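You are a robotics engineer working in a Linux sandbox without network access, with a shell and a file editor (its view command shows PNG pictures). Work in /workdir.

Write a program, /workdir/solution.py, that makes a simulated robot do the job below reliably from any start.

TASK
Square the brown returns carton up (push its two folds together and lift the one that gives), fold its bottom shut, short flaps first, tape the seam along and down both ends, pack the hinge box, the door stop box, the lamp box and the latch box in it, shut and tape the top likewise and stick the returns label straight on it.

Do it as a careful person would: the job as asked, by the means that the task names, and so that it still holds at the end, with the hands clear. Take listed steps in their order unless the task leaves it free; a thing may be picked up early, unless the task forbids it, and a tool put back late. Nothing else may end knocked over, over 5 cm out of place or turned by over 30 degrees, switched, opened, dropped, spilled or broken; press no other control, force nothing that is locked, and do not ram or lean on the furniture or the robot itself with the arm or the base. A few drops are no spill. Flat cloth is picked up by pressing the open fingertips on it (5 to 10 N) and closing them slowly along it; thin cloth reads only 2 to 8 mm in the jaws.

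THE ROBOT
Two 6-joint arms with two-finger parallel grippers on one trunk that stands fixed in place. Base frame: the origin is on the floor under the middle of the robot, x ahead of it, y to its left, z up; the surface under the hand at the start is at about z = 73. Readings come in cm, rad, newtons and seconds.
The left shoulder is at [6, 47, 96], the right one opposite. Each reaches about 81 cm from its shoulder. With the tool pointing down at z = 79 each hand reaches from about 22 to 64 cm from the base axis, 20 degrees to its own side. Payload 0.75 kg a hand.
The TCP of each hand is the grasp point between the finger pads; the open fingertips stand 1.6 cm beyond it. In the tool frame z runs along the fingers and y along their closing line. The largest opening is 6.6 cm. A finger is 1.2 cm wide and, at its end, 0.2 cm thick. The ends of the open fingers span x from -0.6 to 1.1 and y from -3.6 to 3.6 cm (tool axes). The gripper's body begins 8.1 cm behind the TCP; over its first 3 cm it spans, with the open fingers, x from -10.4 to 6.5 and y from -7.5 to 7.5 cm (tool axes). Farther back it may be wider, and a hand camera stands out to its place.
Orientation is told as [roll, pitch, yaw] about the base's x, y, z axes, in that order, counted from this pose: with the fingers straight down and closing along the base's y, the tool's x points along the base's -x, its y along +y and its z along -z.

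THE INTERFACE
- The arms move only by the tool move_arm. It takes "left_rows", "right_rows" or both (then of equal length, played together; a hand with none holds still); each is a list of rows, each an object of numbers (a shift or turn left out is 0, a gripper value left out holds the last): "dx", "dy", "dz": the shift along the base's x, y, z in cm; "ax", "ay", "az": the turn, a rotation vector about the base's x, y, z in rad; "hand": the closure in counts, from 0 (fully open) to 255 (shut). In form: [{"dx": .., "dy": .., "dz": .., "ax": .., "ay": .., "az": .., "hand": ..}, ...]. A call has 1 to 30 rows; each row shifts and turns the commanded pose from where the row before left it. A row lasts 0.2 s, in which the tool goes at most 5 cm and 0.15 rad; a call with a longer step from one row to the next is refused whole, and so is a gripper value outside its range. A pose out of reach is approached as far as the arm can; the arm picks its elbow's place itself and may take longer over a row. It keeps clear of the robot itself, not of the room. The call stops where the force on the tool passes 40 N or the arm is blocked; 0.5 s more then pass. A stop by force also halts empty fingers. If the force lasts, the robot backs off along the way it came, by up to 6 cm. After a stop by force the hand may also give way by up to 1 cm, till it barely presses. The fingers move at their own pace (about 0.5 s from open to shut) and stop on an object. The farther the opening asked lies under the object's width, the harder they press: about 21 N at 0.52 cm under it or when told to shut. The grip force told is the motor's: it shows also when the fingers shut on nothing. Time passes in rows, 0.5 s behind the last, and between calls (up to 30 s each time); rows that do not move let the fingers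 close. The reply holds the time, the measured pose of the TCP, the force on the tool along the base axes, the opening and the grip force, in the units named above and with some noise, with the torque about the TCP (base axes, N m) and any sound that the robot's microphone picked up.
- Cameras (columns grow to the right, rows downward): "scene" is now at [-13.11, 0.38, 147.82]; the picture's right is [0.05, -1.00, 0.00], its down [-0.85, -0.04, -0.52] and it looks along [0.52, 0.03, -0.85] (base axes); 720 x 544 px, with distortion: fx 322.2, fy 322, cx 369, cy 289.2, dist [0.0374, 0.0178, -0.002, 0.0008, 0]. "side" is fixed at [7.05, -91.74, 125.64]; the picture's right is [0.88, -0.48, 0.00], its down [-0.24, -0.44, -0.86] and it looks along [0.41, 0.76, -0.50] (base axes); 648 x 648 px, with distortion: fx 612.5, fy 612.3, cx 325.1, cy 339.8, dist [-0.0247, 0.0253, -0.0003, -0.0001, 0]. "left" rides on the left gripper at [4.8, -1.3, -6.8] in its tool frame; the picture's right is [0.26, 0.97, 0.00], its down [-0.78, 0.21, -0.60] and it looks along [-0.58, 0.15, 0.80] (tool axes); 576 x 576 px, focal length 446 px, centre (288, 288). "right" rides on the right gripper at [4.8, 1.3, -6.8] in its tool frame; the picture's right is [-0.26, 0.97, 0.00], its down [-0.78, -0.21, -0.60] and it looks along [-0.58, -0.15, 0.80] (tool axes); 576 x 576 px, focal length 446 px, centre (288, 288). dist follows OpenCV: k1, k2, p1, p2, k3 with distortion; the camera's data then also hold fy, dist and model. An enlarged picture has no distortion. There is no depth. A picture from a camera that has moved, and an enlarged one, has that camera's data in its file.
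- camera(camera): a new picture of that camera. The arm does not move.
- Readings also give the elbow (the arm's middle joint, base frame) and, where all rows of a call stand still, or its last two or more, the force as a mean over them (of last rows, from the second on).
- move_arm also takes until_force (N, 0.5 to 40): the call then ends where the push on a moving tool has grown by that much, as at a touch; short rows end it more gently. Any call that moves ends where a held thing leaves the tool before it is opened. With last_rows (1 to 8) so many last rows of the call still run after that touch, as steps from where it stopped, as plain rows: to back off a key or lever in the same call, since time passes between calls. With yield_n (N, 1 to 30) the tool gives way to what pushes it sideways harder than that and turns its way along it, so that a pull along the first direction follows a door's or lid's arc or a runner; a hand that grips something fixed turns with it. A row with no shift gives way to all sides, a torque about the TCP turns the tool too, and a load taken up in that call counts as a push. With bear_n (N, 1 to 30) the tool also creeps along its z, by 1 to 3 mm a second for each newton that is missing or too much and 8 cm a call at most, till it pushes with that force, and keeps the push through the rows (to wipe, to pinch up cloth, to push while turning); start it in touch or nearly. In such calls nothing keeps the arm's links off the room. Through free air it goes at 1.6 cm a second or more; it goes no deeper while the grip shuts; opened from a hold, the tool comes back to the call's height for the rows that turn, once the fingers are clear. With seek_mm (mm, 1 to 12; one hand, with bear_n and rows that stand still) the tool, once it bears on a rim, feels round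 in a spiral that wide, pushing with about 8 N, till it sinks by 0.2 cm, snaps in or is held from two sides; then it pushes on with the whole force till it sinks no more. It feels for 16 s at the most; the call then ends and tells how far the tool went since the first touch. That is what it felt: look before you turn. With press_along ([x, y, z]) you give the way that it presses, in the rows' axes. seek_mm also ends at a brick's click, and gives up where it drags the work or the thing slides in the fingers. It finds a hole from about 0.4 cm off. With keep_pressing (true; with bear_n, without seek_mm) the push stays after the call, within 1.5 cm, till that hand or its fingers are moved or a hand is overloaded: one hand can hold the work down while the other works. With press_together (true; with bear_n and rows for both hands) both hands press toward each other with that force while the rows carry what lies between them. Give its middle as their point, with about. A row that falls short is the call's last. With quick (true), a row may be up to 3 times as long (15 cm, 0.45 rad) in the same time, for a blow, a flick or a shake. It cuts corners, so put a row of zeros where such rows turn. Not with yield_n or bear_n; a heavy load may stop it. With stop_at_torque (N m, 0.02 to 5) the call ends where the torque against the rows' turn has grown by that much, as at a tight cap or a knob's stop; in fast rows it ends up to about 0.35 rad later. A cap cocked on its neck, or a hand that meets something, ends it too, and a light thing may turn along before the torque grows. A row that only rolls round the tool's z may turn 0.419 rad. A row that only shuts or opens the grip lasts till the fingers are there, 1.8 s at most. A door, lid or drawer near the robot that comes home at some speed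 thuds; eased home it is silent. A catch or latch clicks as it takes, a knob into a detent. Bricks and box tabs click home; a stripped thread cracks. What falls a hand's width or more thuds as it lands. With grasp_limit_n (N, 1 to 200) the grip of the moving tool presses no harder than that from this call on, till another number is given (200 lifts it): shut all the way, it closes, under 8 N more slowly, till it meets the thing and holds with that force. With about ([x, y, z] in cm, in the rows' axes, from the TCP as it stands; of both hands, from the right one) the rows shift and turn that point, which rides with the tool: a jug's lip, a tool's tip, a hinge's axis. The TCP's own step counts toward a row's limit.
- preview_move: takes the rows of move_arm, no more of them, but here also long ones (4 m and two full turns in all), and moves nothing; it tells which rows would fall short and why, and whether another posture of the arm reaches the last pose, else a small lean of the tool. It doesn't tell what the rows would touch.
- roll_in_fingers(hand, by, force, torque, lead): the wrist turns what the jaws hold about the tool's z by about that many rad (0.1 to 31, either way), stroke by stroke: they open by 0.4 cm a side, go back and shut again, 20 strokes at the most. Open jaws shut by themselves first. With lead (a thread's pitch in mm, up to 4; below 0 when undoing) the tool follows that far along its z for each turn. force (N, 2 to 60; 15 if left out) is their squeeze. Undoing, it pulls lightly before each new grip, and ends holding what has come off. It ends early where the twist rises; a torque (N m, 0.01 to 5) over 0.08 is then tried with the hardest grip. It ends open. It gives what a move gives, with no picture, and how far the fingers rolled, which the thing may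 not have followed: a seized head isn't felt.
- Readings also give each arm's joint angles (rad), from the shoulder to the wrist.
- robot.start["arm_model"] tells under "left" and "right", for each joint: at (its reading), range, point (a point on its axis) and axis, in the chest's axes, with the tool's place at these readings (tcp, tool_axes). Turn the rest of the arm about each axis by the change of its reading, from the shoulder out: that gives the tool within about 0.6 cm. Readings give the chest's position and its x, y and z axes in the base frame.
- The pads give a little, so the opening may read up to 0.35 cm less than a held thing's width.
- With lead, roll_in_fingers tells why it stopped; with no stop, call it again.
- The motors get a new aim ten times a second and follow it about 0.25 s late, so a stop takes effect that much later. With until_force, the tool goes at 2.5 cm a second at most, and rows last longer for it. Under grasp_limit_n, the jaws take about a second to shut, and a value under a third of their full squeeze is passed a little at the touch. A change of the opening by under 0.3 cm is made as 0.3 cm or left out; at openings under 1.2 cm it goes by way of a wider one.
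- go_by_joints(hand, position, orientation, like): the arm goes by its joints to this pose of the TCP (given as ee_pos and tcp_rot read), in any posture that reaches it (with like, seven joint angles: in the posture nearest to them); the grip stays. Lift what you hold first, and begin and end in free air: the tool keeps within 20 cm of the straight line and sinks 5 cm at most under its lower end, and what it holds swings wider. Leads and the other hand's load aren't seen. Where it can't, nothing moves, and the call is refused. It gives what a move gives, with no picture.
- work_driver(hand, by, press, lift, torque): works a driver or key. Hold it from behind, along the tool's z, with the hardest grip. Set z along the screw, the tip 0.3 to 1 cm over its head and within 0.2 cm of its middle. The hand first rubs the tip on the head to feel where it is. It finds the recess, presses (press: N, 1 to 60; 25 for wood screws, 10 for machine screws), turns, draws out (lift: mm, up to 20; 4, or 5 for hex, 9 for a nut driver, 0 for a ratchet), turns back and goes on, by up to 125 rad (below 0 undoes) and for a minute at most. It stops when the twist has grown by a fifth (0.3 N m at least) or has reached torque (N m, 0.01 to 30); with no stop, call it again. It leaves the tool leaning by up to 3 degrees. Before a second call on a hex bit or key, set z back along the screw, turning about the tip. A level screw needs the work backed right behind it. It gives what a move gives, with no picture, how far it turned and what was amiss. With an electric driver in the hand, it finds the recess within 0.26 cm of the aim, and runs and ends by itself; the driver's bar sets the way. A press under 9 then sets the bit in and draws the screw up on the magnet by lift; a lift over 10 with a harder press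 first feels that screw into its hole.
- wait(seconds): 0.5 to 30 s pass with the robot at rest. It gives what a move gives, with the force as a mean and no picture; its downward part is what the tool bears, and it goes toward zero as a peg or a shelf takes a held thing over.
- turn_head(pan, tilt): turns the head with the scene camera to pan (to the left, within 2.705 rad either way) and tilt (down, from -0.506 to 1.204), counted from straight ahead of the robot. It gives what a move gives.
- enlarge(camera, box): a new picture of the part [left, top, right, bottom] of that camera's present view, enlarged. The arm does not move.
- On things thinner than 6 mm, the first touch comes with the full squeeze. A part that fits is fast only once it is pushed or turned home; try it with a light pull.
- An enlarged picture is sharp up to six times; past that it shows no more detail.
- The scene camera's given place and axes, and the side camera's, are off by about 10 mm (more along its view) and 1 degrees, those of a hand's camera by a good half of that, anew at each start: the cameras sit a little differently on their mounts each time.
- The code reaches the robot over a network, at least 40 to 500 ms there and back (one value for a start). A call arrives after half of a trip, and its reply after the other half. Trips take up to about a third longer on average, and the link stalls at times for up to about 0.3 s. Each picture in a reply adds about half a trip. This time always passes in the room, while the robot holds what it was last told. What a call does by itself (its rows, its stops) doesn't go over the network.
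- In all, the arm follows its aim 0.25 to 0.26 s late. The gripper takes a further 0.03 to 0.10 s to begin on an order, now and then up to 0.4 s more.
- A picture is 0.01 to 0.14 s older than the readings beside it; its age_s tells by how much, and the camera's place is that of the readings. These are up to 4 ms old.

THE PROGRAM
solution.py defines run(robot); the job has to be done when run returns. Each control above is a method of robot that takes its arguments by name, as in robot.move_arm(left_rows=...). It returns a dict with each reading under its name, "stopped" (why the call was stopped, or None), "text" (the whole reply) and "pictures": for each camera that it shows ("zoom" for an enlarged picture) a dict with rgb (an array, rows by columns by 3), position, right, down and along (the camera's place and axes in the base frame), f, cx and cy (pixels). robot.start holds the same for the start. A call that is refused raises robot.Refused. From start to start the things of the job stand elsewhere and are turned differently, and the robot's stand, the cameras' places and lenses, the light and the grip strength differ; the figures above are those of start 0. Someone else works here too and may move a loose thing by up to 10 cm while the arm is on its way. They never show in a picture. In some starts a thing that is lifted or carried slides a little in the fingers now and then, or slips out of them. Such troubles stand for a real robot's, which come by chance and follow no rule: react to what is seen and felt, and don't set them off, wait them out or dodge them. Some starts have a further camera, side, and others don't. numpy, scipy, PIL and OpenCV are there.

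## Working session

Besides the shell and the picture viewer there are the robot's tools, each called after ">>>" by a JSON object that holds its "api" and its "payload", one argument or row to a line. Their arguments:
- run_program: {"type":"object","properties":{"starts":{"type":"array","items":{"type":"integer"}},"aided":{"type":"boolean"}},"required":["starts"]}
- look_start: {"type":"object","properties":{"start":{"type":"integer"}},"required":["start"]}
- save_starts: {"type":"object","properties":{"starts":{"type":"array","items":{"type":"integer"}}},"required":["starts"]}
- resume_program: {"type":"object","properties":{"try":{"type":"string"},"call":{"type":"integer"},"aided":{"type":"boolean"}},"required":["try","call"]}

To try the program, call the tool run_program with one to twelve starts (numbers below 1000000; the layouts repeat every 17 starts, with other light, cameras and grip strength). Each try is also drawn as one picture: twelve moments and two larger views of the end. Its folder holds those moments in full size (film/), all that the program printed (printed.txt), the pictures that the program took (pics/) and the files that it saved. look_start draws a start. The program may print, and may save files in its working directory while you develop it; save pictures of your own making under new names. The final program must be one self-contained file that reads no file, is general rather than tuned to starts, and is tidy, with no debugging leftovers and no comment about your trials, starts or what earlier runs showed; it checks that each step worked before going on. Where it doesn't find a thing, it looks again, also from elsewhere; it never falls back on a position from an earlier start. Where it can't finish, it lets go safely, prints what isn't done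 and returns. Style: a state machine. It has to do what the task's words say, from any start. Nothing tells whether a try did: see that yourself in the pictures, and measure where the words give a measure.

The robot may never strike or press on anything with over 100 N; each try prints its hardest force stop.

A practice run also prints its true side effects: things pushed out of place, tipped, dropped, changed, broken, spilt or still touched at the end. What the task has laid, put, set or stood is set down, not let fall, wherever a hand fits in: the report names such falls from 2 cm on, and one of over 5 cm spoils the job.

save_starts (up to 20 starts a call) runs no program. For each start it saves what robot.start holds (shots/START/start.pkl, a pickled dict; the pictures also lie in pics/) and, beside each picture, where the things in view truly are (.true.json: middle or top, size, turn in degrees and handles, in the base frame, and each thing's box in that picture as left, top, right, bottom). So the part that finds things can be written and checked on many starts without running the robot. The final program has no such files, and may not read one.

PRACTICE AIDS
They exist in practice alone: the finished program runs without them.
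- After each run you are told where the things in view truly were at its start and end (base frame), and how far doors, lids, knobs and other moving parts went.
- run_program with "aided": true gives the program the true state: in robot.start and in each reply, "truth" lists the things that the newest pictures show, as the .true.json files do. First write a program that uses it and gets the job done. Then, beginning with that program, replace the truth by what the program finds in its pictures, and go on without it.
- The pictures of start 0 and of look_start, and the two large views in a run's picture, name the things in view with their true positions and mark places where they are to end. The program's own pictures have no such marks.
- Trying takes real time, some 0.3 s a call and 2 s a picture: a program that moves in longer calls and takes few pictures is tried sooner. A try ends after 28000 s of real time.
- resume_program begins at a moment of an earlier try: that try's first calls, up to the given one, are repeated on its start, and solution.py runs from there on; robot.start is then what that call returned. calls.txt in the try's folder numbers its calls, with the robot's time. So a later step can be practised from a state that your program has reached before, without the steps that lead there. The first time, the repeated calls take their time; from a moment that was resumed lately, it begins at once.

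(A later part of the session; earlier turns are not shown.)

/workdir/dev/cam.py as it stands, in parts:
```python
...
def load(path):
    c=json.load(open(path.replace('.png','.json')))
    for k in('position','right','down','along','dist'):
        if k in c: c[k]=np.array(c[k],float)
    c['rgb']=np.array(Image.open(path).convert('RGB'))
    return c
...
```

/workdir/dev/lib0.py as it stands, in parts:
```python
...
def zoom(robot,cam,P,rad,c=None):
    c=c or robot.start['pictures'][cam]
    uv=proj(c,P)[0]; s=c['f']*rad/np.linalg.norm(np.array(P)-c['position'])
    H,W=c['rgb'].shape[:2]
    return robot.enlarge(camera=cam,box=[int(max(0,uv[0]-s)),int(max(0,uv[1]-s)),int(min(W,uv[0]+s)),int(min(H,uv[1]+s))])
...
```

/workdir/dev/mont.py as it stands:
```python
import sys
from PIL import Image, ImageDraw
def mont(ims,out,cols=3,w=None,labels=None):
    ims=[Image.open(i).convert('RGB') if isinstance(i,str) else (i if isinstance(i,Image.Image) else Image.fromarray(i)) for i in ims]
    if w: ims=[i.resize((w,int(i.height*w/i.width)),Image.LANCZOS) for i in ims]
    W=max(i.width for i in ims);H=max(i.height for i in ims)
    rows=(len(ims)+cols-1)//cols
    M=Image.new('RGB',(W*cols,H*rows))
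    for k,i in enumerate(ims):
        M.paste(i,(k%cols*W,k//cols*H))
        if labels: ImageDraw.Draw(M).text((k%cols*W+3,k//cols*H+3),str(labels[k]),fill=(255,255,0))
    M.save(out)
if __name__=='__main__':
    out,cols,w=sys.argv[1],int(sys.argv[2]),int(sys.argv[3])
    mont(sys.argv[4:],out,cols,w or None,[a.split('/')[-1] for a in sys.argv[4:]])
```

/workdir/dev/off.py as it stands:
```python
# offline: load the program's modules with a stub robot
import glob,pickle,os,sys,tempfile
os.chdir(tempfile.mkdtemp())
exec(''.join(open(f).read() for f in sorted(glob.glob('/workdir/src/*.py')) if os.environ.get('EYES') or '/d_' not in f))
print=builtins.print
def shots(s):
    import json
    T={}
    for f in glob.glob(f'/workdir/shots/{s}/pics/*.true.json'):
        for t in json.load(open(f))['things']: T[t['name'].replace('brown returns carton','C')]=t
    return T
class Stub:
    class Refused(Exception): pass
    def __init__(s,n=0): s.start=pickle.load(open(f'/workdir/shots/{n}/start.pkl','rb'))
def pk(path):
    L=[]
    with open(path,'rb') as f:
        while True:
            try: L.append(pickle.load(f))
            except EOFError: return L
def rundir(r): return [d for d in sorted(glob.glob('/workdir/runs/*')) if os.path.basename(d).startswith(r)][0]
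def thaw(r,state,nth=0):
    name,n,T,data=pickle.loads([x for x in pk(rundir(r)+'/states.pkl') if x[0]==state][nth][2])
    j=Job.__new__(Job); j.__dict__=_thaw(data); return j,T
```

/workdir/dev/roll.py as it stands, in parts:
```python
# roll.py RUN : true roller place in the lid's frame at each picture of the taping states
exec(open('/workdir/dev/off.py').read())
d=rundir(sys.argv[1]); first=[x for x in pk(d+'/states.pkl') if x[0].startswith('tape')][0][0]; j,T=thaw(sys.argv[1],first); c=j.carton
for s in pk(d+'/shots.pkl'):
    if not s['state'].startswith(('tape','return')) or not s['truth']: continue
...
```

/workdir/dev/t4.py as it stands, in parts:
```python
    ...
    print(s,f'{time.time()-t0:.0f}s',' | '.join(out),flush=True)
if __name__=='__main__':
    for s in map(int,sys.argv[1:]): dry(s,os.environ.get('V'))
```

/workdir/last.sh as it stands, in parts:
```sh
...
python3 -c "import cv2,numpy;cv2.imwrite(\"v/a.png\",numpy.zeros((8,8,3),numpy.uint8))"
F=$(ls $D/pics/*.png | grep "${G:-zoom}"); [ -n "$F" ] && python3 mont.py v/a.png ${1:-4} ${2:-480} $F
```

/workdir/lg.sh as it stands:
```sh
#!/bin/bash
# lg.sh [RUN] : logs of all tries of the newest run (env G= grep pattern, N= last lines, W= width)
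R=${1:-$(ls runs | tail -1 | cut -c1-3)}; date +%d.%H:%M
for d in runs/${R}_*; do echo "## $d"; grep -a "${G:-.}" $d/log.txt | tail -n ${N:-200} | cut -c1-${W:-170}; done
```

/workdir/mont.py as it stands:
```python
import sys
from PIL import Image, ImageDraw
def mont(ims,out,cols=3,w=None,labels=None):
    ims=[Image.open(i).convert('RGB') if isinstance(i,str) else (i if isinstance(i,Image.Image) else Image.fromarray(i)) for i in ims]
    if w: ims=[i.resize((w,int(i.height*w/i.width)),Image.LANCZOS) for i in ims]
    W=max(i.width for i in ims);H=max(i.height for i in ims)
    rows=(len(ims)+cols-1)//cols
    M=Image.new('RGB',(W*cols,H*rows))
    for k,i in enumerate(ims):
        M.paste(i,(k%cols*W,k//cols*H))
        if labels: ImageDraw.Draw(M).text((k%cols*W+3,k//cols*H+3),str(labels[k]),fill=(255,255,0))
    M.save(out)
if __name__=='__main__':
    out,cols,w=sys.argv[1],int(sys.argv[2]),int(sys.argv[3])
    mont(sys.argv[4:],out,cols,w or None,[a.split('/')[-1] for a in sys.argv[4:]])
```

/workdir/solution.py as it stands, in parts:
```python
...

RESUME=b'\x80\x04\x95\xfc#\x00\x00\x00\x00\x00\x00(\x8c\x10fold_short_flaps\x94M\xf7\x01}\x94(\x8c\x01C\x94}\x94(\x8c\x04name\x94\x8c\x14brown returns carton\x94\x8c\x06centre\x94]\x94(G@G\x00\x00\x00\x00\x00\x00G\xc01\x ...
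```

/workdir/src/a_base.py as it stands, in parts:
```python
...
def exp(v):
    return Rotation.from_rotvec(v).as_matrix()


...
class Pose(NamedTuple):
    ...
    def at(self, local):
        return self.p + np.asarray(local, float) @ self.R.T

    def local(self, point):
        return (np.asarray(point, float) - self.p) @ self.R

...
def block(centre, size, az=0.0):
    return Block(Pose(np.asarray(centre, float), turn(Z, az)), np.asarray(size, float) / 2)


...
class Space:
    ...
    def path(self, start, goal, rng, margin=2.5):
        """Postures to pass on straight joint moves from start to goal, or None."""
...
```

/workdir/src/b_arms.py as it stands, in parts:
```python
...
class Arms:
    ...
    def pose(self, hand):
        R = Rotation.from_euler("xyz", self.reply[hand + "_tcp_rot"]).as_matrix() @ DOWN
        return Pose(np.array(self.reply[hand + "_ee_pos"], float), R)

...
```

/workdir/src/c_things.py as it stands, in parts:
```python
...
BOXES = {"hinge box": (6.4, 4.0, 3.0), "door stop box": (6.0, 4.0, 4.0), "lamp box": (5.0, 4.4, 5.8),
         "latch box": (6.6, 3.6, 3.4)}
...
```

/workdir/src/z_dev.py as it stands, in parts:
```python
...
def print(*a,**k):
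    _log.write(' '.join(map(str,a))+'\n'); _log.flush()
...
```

>>> {"api": "resume_program", "payload": {
  "try": "085_start14",
  "call": 503,
  "aided": true
}}

```text
start 14: the program ran to its end; ended at 977 s after 226 calls; force stops 0; side effects: none; picture: runs/087_start14/film.png
truly, at the start (base frame, cm): brown returns carton middle [42.0, -11.8, 73.2], turned -90.0 degrees; hinge box middle [32.9, 24.1, 74.9], turned -95.0 degrees; brown returns carton inside top [37.5, -11.8, 81.8], turned -90.0 degrees; door stop box middle [31.9, 13.9, 75.4], turned -95.0 degrees; lamp box middle [40.7, 23.3, 76.3], turned -95.0 degrees; latch box middle [39.9, 13.1, 75.1], turned -95.0 degrees; returns label middle [51.9, 15.7, 80.5], turned -90.0 degrees; brown returns carton left bottom flap middle [33.0, -8.3, 73.9], turned to 0.0 degrees (shut 90.0, open 0.0); brown returns carton front bottom flap middle [32.6, -11.8, 73.2], turned to 0.0 degrees (shut 90.0, open 0.0); brown returns carton left wall middle [42.0, -8.3, 73.9], turned to 2.0 degrees (shut 90.0, open 0.0); brown returns carton back bottom flap middle [32.6, -28.8, 74.2], turned to 0.0 degrees (shut 90.0, open 0.0); brown returns carton back wall middle [42.0, -28.8, 74.2], turned to 178.0 degrees (shut 90.0, open 0.0); brown returns carton left top flap middle [51.0, -8.3, 73.9], turned to 0.0 degrees (shut 90.0, open 0.0); brown returns carton front top flap middle [51.4, -11.8, 73.2], turned to 0.0 degrees (shut 90.0, open 0.0); brown returns carton right bottom flap middle [33.0, -32.3, 73.5], turned to -0.0 degrees (shut 90.0, open 0.0); spares tray middle [36.4, 18.5, 73.6], turned -95.0 degrees
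truly, at the end (base frame, cm): brown returns carton middle [44.3, -18.6, 78.2], turned -63.0 degrees; returns label middle [31.7, -25.0, 83.5], turned -156.0 degrees; blue tape gun middle [43.6, -56.3, 75.9], turned 9.0 degrees; brown returns carton right top flap middle [40.1, -29.5, 82.9], turned to 90.0 degrees (shut 90.0, open 0.0); brown returns carton right wall middle [42.0, -33.4, 78.2], turned to 90.1 degrees (shut 90.0, open 0.0); brown returns carton back top flap middle [32.6, -24.5, 83.3], turned to 90.2 degrees (shut 90.0, open 0.0); brown returns carton back wall middle [28.8, -26.4, 78.2], turned to 89.9 degrees (shut 90.0, open 0.0); brown returns carton right bottom flap middle [40.1, -29.5, 73.5], turned to 89.7 degrees (shut 90.0, open 0.0); brown returns carton front top flap middle [40.5, -20.6, 83.3], turned to 90.2 degrees (shut 90.0, open 0.0); brown returns carton back bottom flap middle [32.6, -24.5, 73.2], turned to 90.0 degrees (shut 90.0, open 0.0); brown returns carton left top flap middle [33.0, -15.5, 82.9], turned to 90.0 degrees (shut 90.0, open 0.0); spares tray middle [36.4, 18.5, 73.6], turned -95.0 degrees
truly, parts that move: brown returns carton left bottom flap turns from 90 (shut) to 0 (open) degrees: 0 at the start, 0 to 89.8 on the way, 89.7 at the end; brown returns carton front bottom flap turns from 90 (shut) to 0 (open) degrees: 0 at the start, 0 to 90.1 on the way, 90 at the end; brown returns carton left wall turns from 90 (shut) to 0 (open) degrees: 2 at the start, 2 to 90.1 on the way, 90.1 at the end; brown returns carton back bottom flap turns from 90 (shut) to 0 (open) degrees: 0 at the start, 0 to 90.1 on the way, 90 at the end; brown returns carton back wall turns from 90 (shut) to 0 (open) degrees: 178 at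 the start, 89.9 to 178 on the way, 89.9 at the end; brown returns carton left top flap turns from 90 (shut) to 0 (open) degrees: 0 at the start, -1.3 to 95.4 on the way, 90 at the end; brown returns carton front top flap turns from 90 (shut) to 0 (open) degrees: 0 at the start, -5.1 to 90.3 on the way, 90.2 at the end; brown returns carton right bottom flap turns from 90 (shut) to 0 (open) degrees: -0 at the start, -0 to 89.8 on the way, 89.7 at the end
```

```bash
cd /workdir && ./lg.sh | uniq -f2
```

```text
30.06:44
== fold_short_flaps n=503 t=687.0
    carton n=505 (38.7,-22.5) yaw -58 roll 0 th 90.3 N5 F-4 L-1 R1 | 90 90 90 90 up 0.0
== spread_flap n=505 t=687.0
    carton n=508 (38.6,-22.5) yaw -58 roll 0 th 90.3 N5 F-4 L-1 R1 | 90 90 90 90 up 0.0
== fold_short_flaps n=514 t=700.8
    carton n=515 (38.4,-23.0) yaw -59 roll 0 th 90.3 N-1 F-4 L-1 R1 | 90 90 90 90 up 0.0
    carton n=519 (38.4,-23.0) yaw -59 roll -0 th 90.3 N-1 F-4 L-1 R1 | 90 90 90 90 up 0.0
== fold_short_flaps n=523 t=715.8
    carton n=524 (39.8,-25.1) yaw -61 roll 0 th 90.3 N-1 F-5 L-1 R40 | 90 90 90 90 up -0.0
== take_far_flap n=526 t=718.7
    carton n=529 (39.8,-25.1) yaw -61 roll 0 th 90.3 N-1 F-5 L-1 R40 | 90 90 90 90 up 0.0
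== pinch_far_flap n=530 t=722.9
== square_up n=531 t=723.8
    carton n=535 (38.8,-22.4) yaw -58 roll -0 th 90.3 N-1 F-5 L-1 R40 | 90 90 90 90 up 0.0
== fold_short_flaps n=537 t=733.8
    carton n=538 (38.9,-22.4) yaw -58 roll 0 th 90.3 N-1 F-5 L-1 R40 | 90 90 90 90 up 0.0
    carton n=542 (38.8,-22.4) yaw -58 roll 0 th 90.3 N-1 F-5 L-1 R40 | 90 90 90 90 up 0.0
== fold_short_flaps n=548 t=750.6
    carton n=549 (38.8,-21.9) yaw -59 roll -0 th 90.3 N-1 F-5 L49 R40 | 90 90 90 90 up 0.0
== hold_left_flap n=549 t=750.6
    carton n=553 (38.8,-21.9) yaw -59 roll -0 th 90.3 N-1 F-5 L49 R40 | 90 90 90 90 up 0.0
    carton n=563 (38.8,-22.0) yaw -59 roll -0 th 90.3 N-1 F-5 L93 R40 | 90 90 90 90 up 0.0
== crease_right_flap n=563 t=761.8
   ! 568 769.6 ['stopped in row 1 (right hand): the held thing left the tool; the commanded pose is now the measured one']
   ! 569 770.3 ['stopped in row 1 (right hand): the held thing left the tool; the commanded pose is now the measured one']
== fold_far_flap n=571 t=772.6
    carton n=575 (38.5,-21.5) yaw -60 roll 0 th 90.3 N-1 F-5 L92 R88 | 90 90 90 90 up -0.0
    carton n=582 (36.5,-22.6) yaw -63 roll -0 th 89.9 N0 F90 L90 R90 | 90 90 90 90 up -0.0
== fold_near_flap n=582 t=785.3
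== check_long_flaps n=598 t=801.1
    carton n=599 (36.5,-22.6) yaw -63 roll 0 th 89.9 N90 F89 L90 R90 | 90 90 90 90 up 0.0
== fetch_gun n=599 t=801.1
== tape_right_end n=610 t=816.7
    carton n=613 (36.5,-22.6) yaw -63 roll 0 th 89.9 N90 F89 L90 R90 | 90 90 90 90 up 0.0
   ! 619 831.4 ['heard: rip']
   ! 620 832.8 ['heard: snap, rip']
   ! 621 836.4 ['heard: snap, rip']
   ! 623 838.7 ['heard: rip']
   ! 625 841.3 ['heard: rip']
   ! 627 843.2 ['heard: rip']
    carton n=629 (36.5,-22.6) yaw -63 roll -0 th 89.9 N90 F90 L90 R90 | 90 90 90 90 up 0.0
== tape_left_end n=629 t=843.2
    carton n=638 (36.5,-22.5) yaw -63 roll -0 th 89.9 N90 F90 L90 R90 | 90 90 90 90 up -0.0
   ! 642 857.5 ['heard: rip, rip']
   ! 644 860.2 ['heard: rip']
   ! 646 862.8 ['heard: rip']
   ! 652 871.3 ['heard: rip']
   ! 653 873.6 ['heard: rip, snap, rip']
   ! 654 880.2 ['heard: snap']
== return_gun n=659 t=888.9
    carton n=670 (36.6,-22.7) yaw -63 roll 0 th 89.9 N90 F90 L90 R90 | 90 90 90 90 up -0.0
== peel_label n=670 t=907.2
== lay_label n=678 t=920.6
    carton n=681 (36.6,-22.7) yaw -63 roll -0 th 89.9 N90 F90 L90 R90 | 90 90 90 90 up 0.0
== press_label n=697 t=947.9
    carton n=729 (36.5,-22.5) yaw -63 roll 0 th 89.9 N90 F90 L90 R90 | 90 90 90 90 up -0.0
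```

```bash
cd /workdir && ls runs/087_start14/film | tail -4; python3 - <<'EOF'
import cv2,glob
fs=sorted(glob.glob('/workdir/runs/087_start14/pics/*zoom.png'))
im=cv2.imread('/workdir/runs/087_start14/film.png'); print(im.shape)
h=im.shape[0]
a=cv2.imread(fs[-1]); b=im[int(h*0.58):]
b=cv2.resize(b,(int(b.shape[1]*546/b.shape[0]),546))
cv2.imwrite('/workdir/v/a.png',cv2.hconcat([a,b]))
EOF
```

```text
08_895s.png
09_944s.png
10_944s.png
11_977s.png
(1000, 1280, 3)
```

View /workdir/v/a.png

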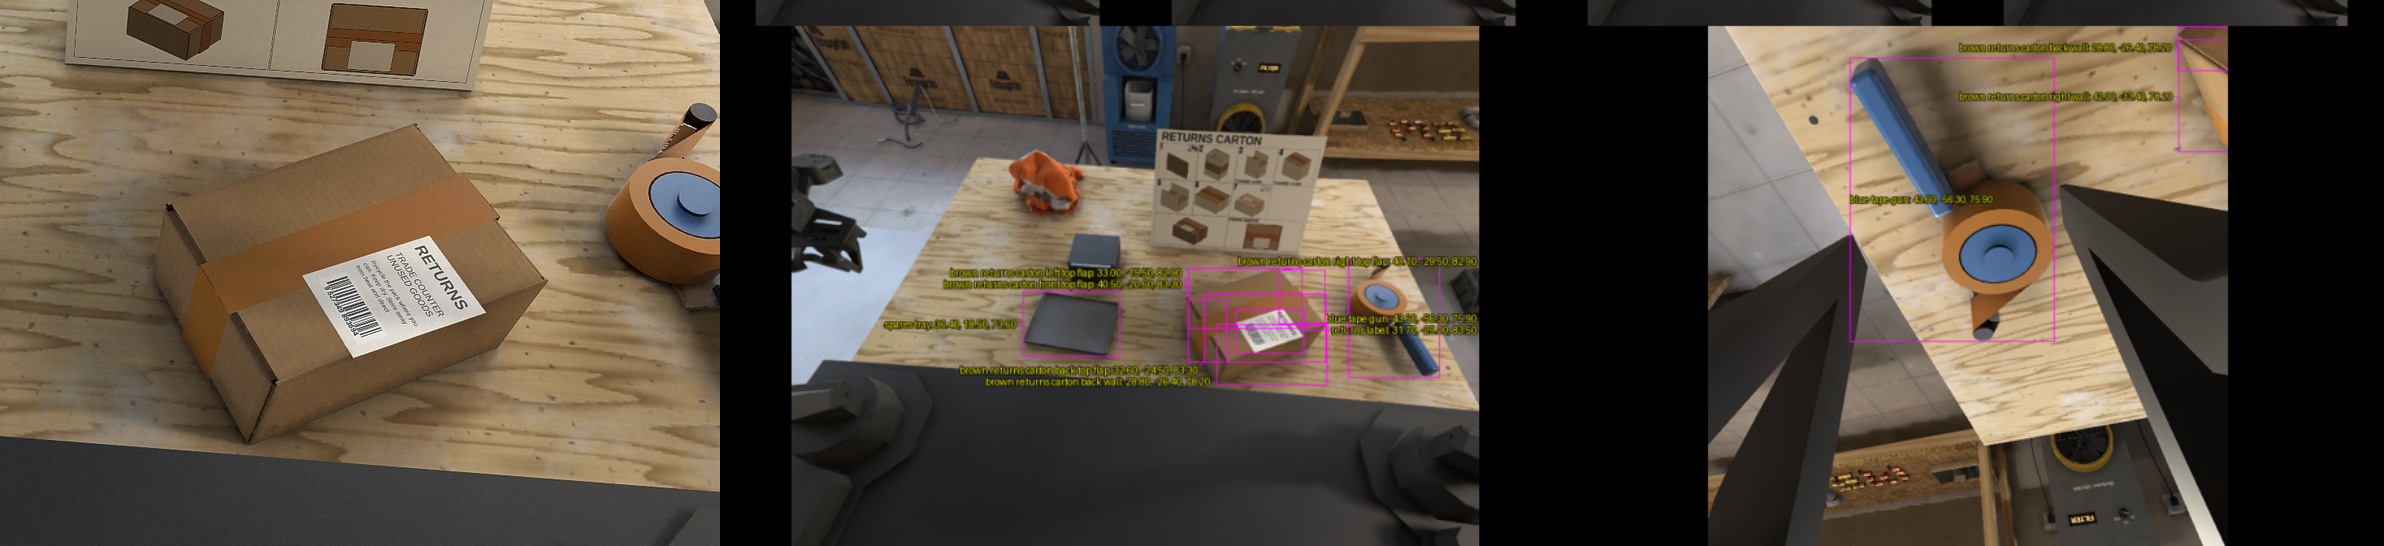

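```bash
cd /workdir && cp -r src src_087 && cat dev/cam.py && ls -d runs/063* && python3 - <<'EOF'
import pickle,glob,json
R=pickle.load(open(glob.glob('/workdir/runs/063*/rec.pkl')[0],'rb'))
print(type(R),len(R)); r=R[0] if isinstance(R,list) else R
print({k:(type(v).__name__) for k,v in r.items()} if isinstance(r,dict) else [type(x) for x in r])
f=sorted(glob.glob('/workdir/shots/3/pics/*scene*'));print(f)
print(open(f[0]).read()[:700]); d=json.load(open([x for x in f if 'true' in x][0])); print(d.keys()); print(d['things'][0],d['things'][1])
EOF
ls runs/063_start0/pics 2>/dev/null | head -5; ls $(ls -d runs/063* | head -1)/pics | wc -l
```

```text
import numpy as np, json, cv2
from PIL import Image
def load(path):
    c=json.load(open(path.replace('.png','.json')))
    for k in('position','right','down','along','dist'):
        if k in c: c[k]=np.array(c[k],float)
    c['rgb']=np.array(Image.open(path).convert('RGB'))
    return c
def proj(c,P):
    P=np.atleast_2d(P)-c['position']
    x=P@c['right'];y=P@c['down'];z=P@c['along']
    x=x/z;y=y/z
    if 'dist' in c:
        k1,k2,p1,p2,k3=c['dist'];r2=x*x+y*y;g=1+k1*r2+k2*r2*r2+k3*r2**3
        x,y=x*g+2*p1*x*y+p2*(r2+2*x*x),y*g+p1*(r2+2*y*y)+2*p2*x*y
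    return np.stack([c['f']*x+c['cx'],c.get('fy',c['f'])*y+c['cy']],-1)
def ray(c,uv):
    uv=np.atleast_2d(np.array(uv,float))
    K=np.array([[c['f'],0,c['cx']],[0,c.get('fy',c['f']),c['cy']],[0,0,1]])
    n=cv2.undistortPoints(uv[:,None],K,c.get('dist',np.zeros(5)))[:,0]
    d=n[:,:1]*c['right']+n[:,1:]*c['down']+c['along']
    return d/np.linalg.norm(d,axis=1,keepdims=True)
def hit(c,uv,z):
    d=ray(c,uv); return c['position']+d*((z-c['position'][2])/d[:,2])[:,None]
def ortho(c,x0,x1,y0,y1,z,s=20):
    xs=np.arange(x1,x0,-1/s);ys=np.arange(y1,y0,-1/s)
    X,Y=np.meshgrid(xs,ys,indexing='ij')
    uv=proj(c,np.stack([X.ravel(),Y.ravel(),np.full(X.size,z)],1)).reshape(*X.shape,2).astype(np.float32)
    return cv2.remap(c['rgb'],uv[...,0],uv[...,1],cv2.INTER_CUBIC)
runs/063_start11
runs/063_start13
runs/063_start14
runs/063_start2
runs/063_start5
runs/063_start8
<class 'list'> 99
{'h': 'str', 'kind': 'str', 'cmd': 'tuple', 'q': 'ndarray', 'pose': 'tuple', 'F': 'list', 'T': 'list', 'dt': 'float', 'real': 'float', 'stop': 'NoneType'}
['/workdir/shots/3/pics/000_scene.json', '/workdir/shots/3/pics/000_scene.png', '/workdir/shots/3/pics/000_scene.true.json']
{"position": [-11.8, -2.81, 150.07], "right": [-0.3005, -0.9538, 0.0], "down": [-0.6576, 0.2072, -0.7243], "along": [0.6908, -0.2177, -0.6895], "f": 269.5, "cx": 369.0, "cy": 289.2, "fy": 269.4, "dist": [0.0374, 0.0178, -0.002, 0.0008, 0], "model": "radial", "age_s": 0.019}
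dict_keys(['time_s', 'things'])
{'name': 'brown returns carton', 'centre': [47.0, -21.8, 73.2], 'size': [24.0, 10.1, 0.4], 'yaw': -90.0, 'tilt': 0, 'foot_top_z': [73.0, 73.3]} {'name': 'hinge box', 'centre': [32.9, 17.4, 74.9], 'size': [6.4, 4.0, 3.0], 'yaw': -71.0, 'tilt': 0, 'foot_top_z': [73.4, 76.4], 'box': [240, 379, 270, 407]}
42
```

```bash
cd /workdir && python3 - <<'EOF'
import pickle,glob,json,numpy as np
for s in range(17):
    st=pickle.load(open(f'/workdir/shots/{s}/start.pkl','rb')); c=st['pictures']['scene']
    print(s,list(st['pictures']),np.round(c['position'],1),round(c['f']),st.get('head pan, tilt'),'rollz %.3f'%c['right'][2],c['rgb'].shape,st['chest position'])
print([k for k in st])
EOF
python3 mont.py v/a.png 4 480 shots/{1,2,3,4,5,6,7,9,10,12,15,16}/pics/000_scene.png
```

```text
0 ['scene', 'right', 'left', 'side'] [-13.1   0.4 147.8] 322 [0.049, 1.025] rollz 0.000 (544, 720, 3) [0.01, -0.0, 96.0]
1 ['scene', 'right', 'left', 'side'] [-12.   -1.2 149.1] 306 [-0.134, 0.864] rollz 0.000 (544, 720, 3) [0.0, 0.01, 96.02]
2 ['scene', 'right', 'left', 'side'] [-12.9   1.3 148.1] 332 [0.164, 0.984] rollz 0.000 (544, 720, 3) [-0.0, -0.01, 96.01]
3 ['scene', 'right', 'left', 'side'] [-11.8  -2.8 150.1] 270 [-0.305, 0.761] rollz 0.000 (544, 720, 3) [-0.01, -0.0, 96.03]
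4 ['scene', 'right', 'left', 'side'] [-13.    0.4 147.9] 302 [0.049, 1.016] rollz 0.000 (544, 720, 3) [0.01, -0.01, 95.98]
5 ['scene', 'right', 'left', 'side'] [-12.2  -2.7 149.4] 301 [-0.305, 0.84] rollz 0.000 (544, 720, 3) [0.0, -0.0, 96.01]
6 ['scene', 'right', 'left', 'side'] [-11.2  -0.5 150.4] 298 [-0.049, 0.724] rollz 0.000 (544, 720, 3) [0.01, -0.01, 95.99]
7 ['scene', 'right', 'left', 'side'] [-13.2  -1.9 148. ] 374 [-0.251, 1.009] rollz 0.000 (544, 720, 3) [0.02, 0.01, 96.01]
8 ['scene', 'right', 'left', 'side'] [-11.6   0.4 149.8] 304 [0.04, 0.792] rollz 0.000 (544, 720, 3) [0.01, 0.0, 96.0]
9 ['scene', 'right', 'left', 'side'] [-11.4  -0.6 150.1] 269 [-0.068, 0.756] rollz 0.000 (544, 720, 3) [0.01, 0.01, 95.99]
10 ['scene', 'right', 'left', 'side'] [-12.5   1.6 148.7] 317 [0.188, 0.915] rollz 0.000 (544, 720, 3) [0.01, 0.01, 96.01]
11 ['scene', 'right', 'left', 'side'] [-12.2  -3.3 149.7] 306 [-0.374, 0.798] rollz 0.000 (544, 720, 3) [0.02, 0.01, 95.99]
12 ['scene', 'right', 'left', 'side'] [-12.8  -1.4 148.3] 284 [-0.178, 0.967] rollz 0.000 (544, 720, 3) [0.01, -0.0, 96.0]
13 ['scene', 'right', 'left', 'side'] [-11.2   0.7 150.5] 344 [0.07, 0.719] rollz 0.000 (544, 720, 3) [0.03, 0.01, 95.98]
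14 ['scene', 'right', 'left', 'side'] [-12.4   0.6 148.6] 383 [0.072, 0.927] rollz 0.000 (544, 720, 3) [0.01, 0.01, 96.01]
15 ['scene', 'right', 'left', 'side'] [-13.1   1.3 148. ] 345 [0.173, 1.007] rollz 0.000 (544, 720, 3) [-0.0, -0.01, 95.99]
16 ['scene', 'right', 'left', 'side'] [-12.3   0.7 148.7] 302 [0.082, 0.913] rollz 0.000 (544, 720, 3) [0.0, -0.0, 96.0]
['stopped', 'text', 't', 'left_ee_pos', 'left_tcp_rot', 'left_force', 'left_ft_torque', 'left_gripper_width', 'left_grasp_force', 'left_joint angles', 'left_elbow', 'right_ee_pos', 'right_tcp_rot', 'right_force', 'right_ft_torque', 'right_gripper_width', 'right_grasp_force', 'right_joint angles', 'right_elbow', 'chest position', 'chest axes', 'head pan, tilt', 'pictures', 'arm_model']
```

View /workdir/v/a.png

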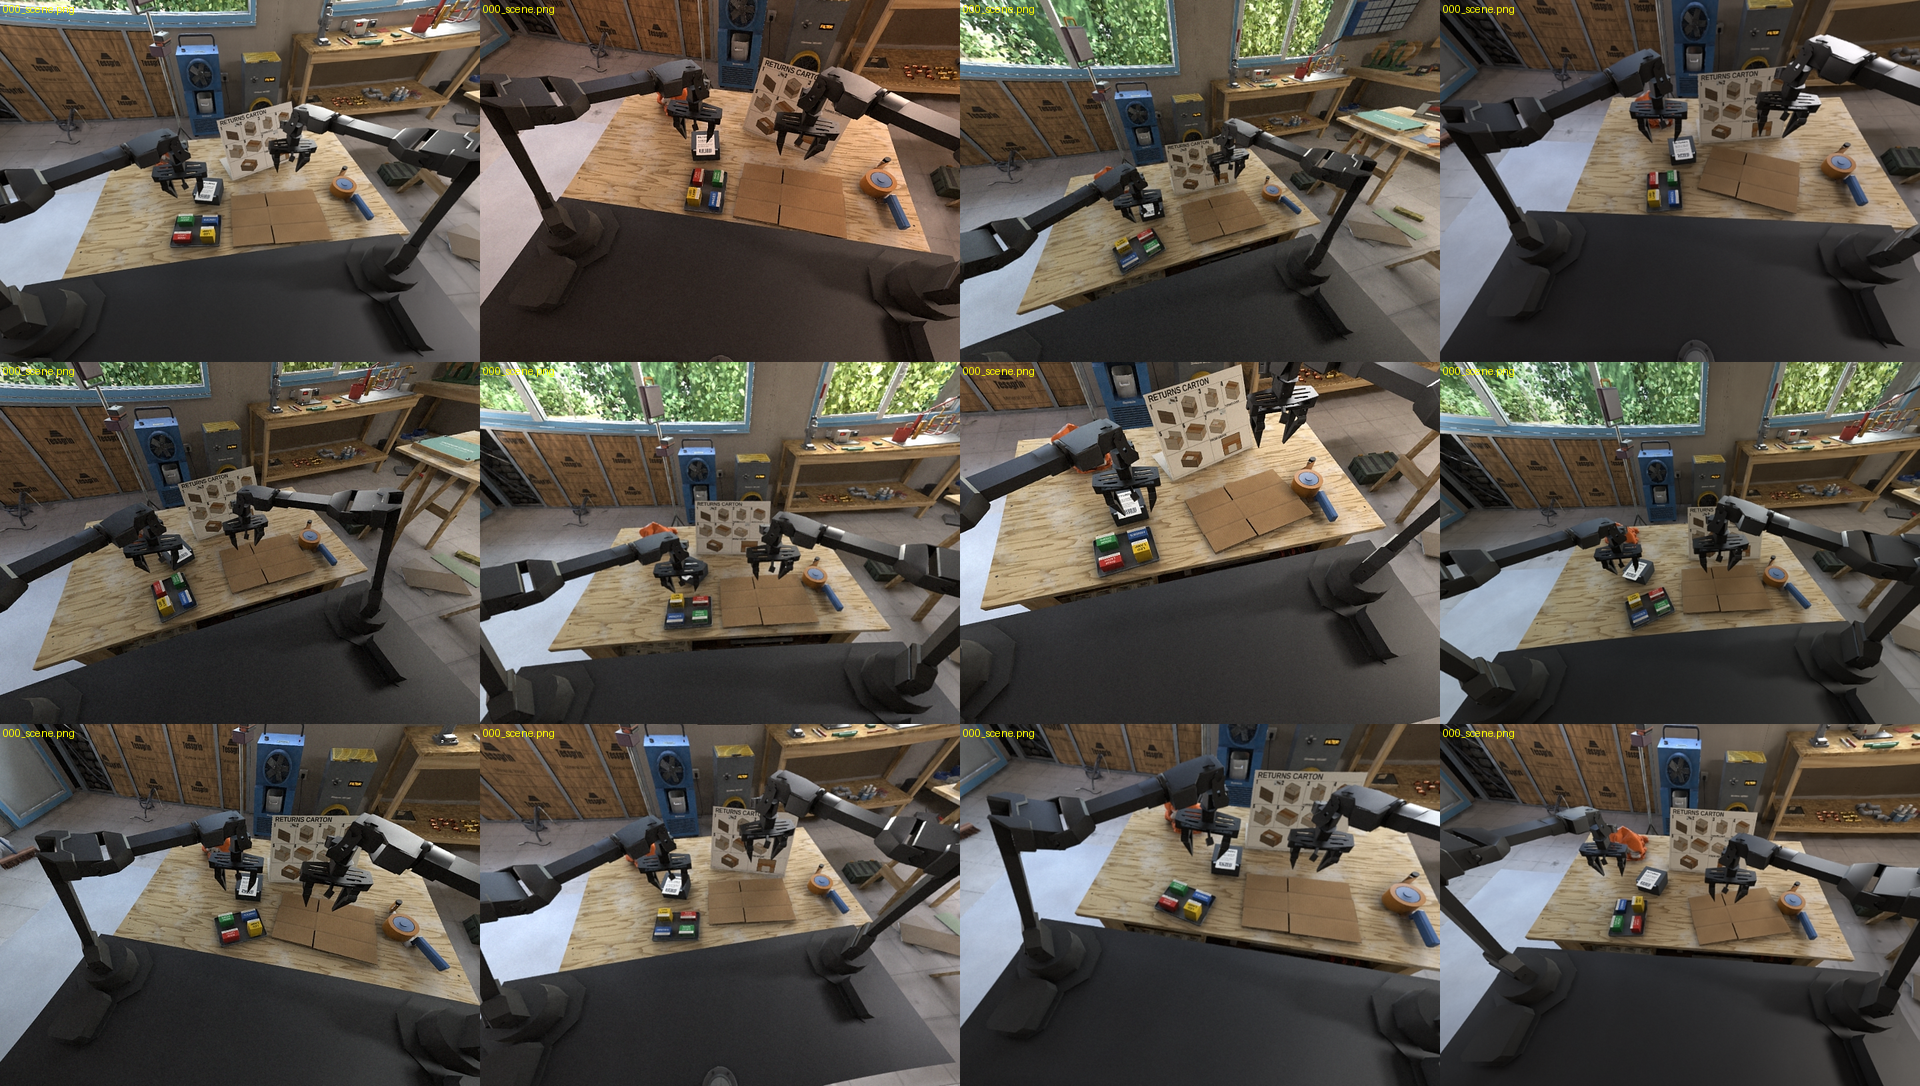

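```bash
cd /workdir && cat > dev/tc.py <<'EOF'
# true camera from the truth boxes of cuboid things
exec(open('/workdir/dev/off.py').read())
import json
from PIL import Image
def loadpic(path):
    c=json.load(open(path.replace('.png','.json')))
    for k in('position','right','down','along','dist'):
        if k in c: c[k]=np.array(c[k],float)
    c['rgb']=np.array(Image.open(path).convert('RGB')); return c
def cpose(c): return Pose(c['position'],Rotation.from_matrix(np.stack([c['right'],c['down'],c['along']],1)).as_matrix())
def cproj(c,x,P):
    L=(cpose(c)@Pose(x[:3],exp(x[3:]))).local(P); u,v=L[...,0]/L[...,2],L[...,1]/L[...,2]
    if 'dist' in c:
        k1,k2,p1,p2,k3=c['dist'];r2=u*u+v*v;g=1+k1*r2+k2*r2*r2
        u,v=u*g+2*p1*u*v+p2*(r2+2*u*u),v*g+p1*(r2+2*v*v)+2*p2*u*v
    return np.stack([c['f']*u+c['cx'],c.get('fy',c['f'])*v+c['cy']],-1)
C8=np.array(list(itertools.product((-1,1),repeat=3)))
def runpics(d,cams=('scene',)):
    "pictures of a run with their records"
    S=pk(d+'/shots.pkl'); F=sorted(glob.glob(d+'/pics/*.png'),key=lambda f:int(os.path.basename(f).split('_')[0]))[-len(S):]
    return [(f,s) for f,s in zip(F,S) if s['args']['camera'] in cams]
if __name__=='__main__':
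    np.set_printoptions(precision=2)
    for d in sorted(glob.glob('/workdir/runs/071*'))[:2]:
        rows=[]
        for f,s in runpics(d)[:12]:
            c=loadpic(f)
            for t in s['truth'] or []:
                if t['name'] in list(BOXES)+['returns label','spares tray','label feeder'] and 'box' in t and min(t['box'])>1 and t['box'][2]<718 and t['box'][3]<544:
                    rows.append((c,block(t['centre'],t['size'],t['yaw']),np.array(t['box']),t['name']))
        def res(x):
            out=[]
            for c,b,box,_ in rows:
                uv=cproj(c,x,b.pose.at(C8*b.half)); out.append(np.r_[uv.min(0),uv.max(0)]-box)
            return np.array(out)
        r=least_squares(lambda x:np.r_[res(x).ravel(),x[:3]/1,x[3:]/.02],np.zeros(6),loss='soft_l1')
        print(d,len(rows),r.x[:3],np.degrees(r.x[3:]))
        for row_,e in list(zip(rows,res(r.x)))[:14]: print('  ',row_[3],round(row_[0]['f']),e.round(1))
EOF
python3 dev/tc.py
```

```text
/workdir/runs/071_start13 0 [0. 0. 0.] [0. 0. 0.]
/workdir/runs/071_start14 0 [0. 0. 0.] [0. 0. 0.]
```

```bash
cd /workdir && python3 - <<'EOF'
exec(open('/workdir/dev/tc.py').read().split("if __name__=='__main__'")[0])
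d='/workdir/runs/071_start13'
for f,s in runpics(d)[:5]:
    print(f[-14:],s['call'],s['args'],[(t['name'],t.get('box')) for t in s['truth']][:5])
print(os.listdir(d+'/pics')[:8])
T=json.load(open('/workdir/shots/3/pics/000_scene.true.json'))['things']
print([(t['name'][-18:],t.get('box')) for t in T])
EOF
```

```text
s/005_zoom.png enlarge {'camera': 'scene', 'box': [356, 295, 583, 467]} [('brown returns carton', None), ('hinge box', None), ('brown returns carton inside', None), ('door stop box', None), ('lamp box', None)]
s/006_zoom.png enlarge {'camera': 'scene', 'box': [519, 316, 688, 444]} [('brown returns carton', None), ('hinge box', None), ('brown returns carton inside', None), ('door stop box', None), ('lamp box', None)]
s/007_zoom.png enlarge {'camera': 'scene', 'box': [219, 313, 416, 463]} [('brown returns carton', None), ('hinge box', None), ('brown returns carton inside', None), ('door stop box', None), ('lamp box', None)]
s/008_zoom.png enlarge {'camera': 'scene', 'box': [269, 267, 419, 380]} [('brown returns carton', None), ('hinge box', None), ('brown returns carton inside', None), ('door stop box', None), ('lamp box', None)]
s/009_zoom.png enlarge {'camera': 'scene', 'box': [236, 322, 397, 444]} [('brown returns carton', None), ('hinge box', None), ('brown returns carton inside', None), ('door stop box', None), ('lamp box', None)]
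['011_zoom.png', '106_zoom.png', '106_zoom.json', '190_zoom.png', '203_zoom.png', '007_zoom.json', '012_zoom.json', '121_zoom.json']
[('own returns carton', None), ('hinge box', [240, 379, 270, 407]), ('urns carton inside', None), ('door stop box', [275, 359, 301, 386]), ('lamp box', [231, 356, 259, 385]), ('latch box', [265, 343, 291, 367]), ('returns label', [274, 305, 300, 326]), ('spares tray', [227, 342, 309, 414]), ('label feeder', [268, 298, 308, 334]), (' front bottom flap', [342, 334, 415, 369]), ('n left bottom flap', [342, 333, 396, 367]), ('n back bottom flap', [388, 318, 461, 354]), ('s carton left wall', [334, 313, 388, 346]), ('s carton back wall', [378, 299, 449, 334]), (' right bottom flap', None), ('rton left top flap', [331, 298, 378, 325])]
```

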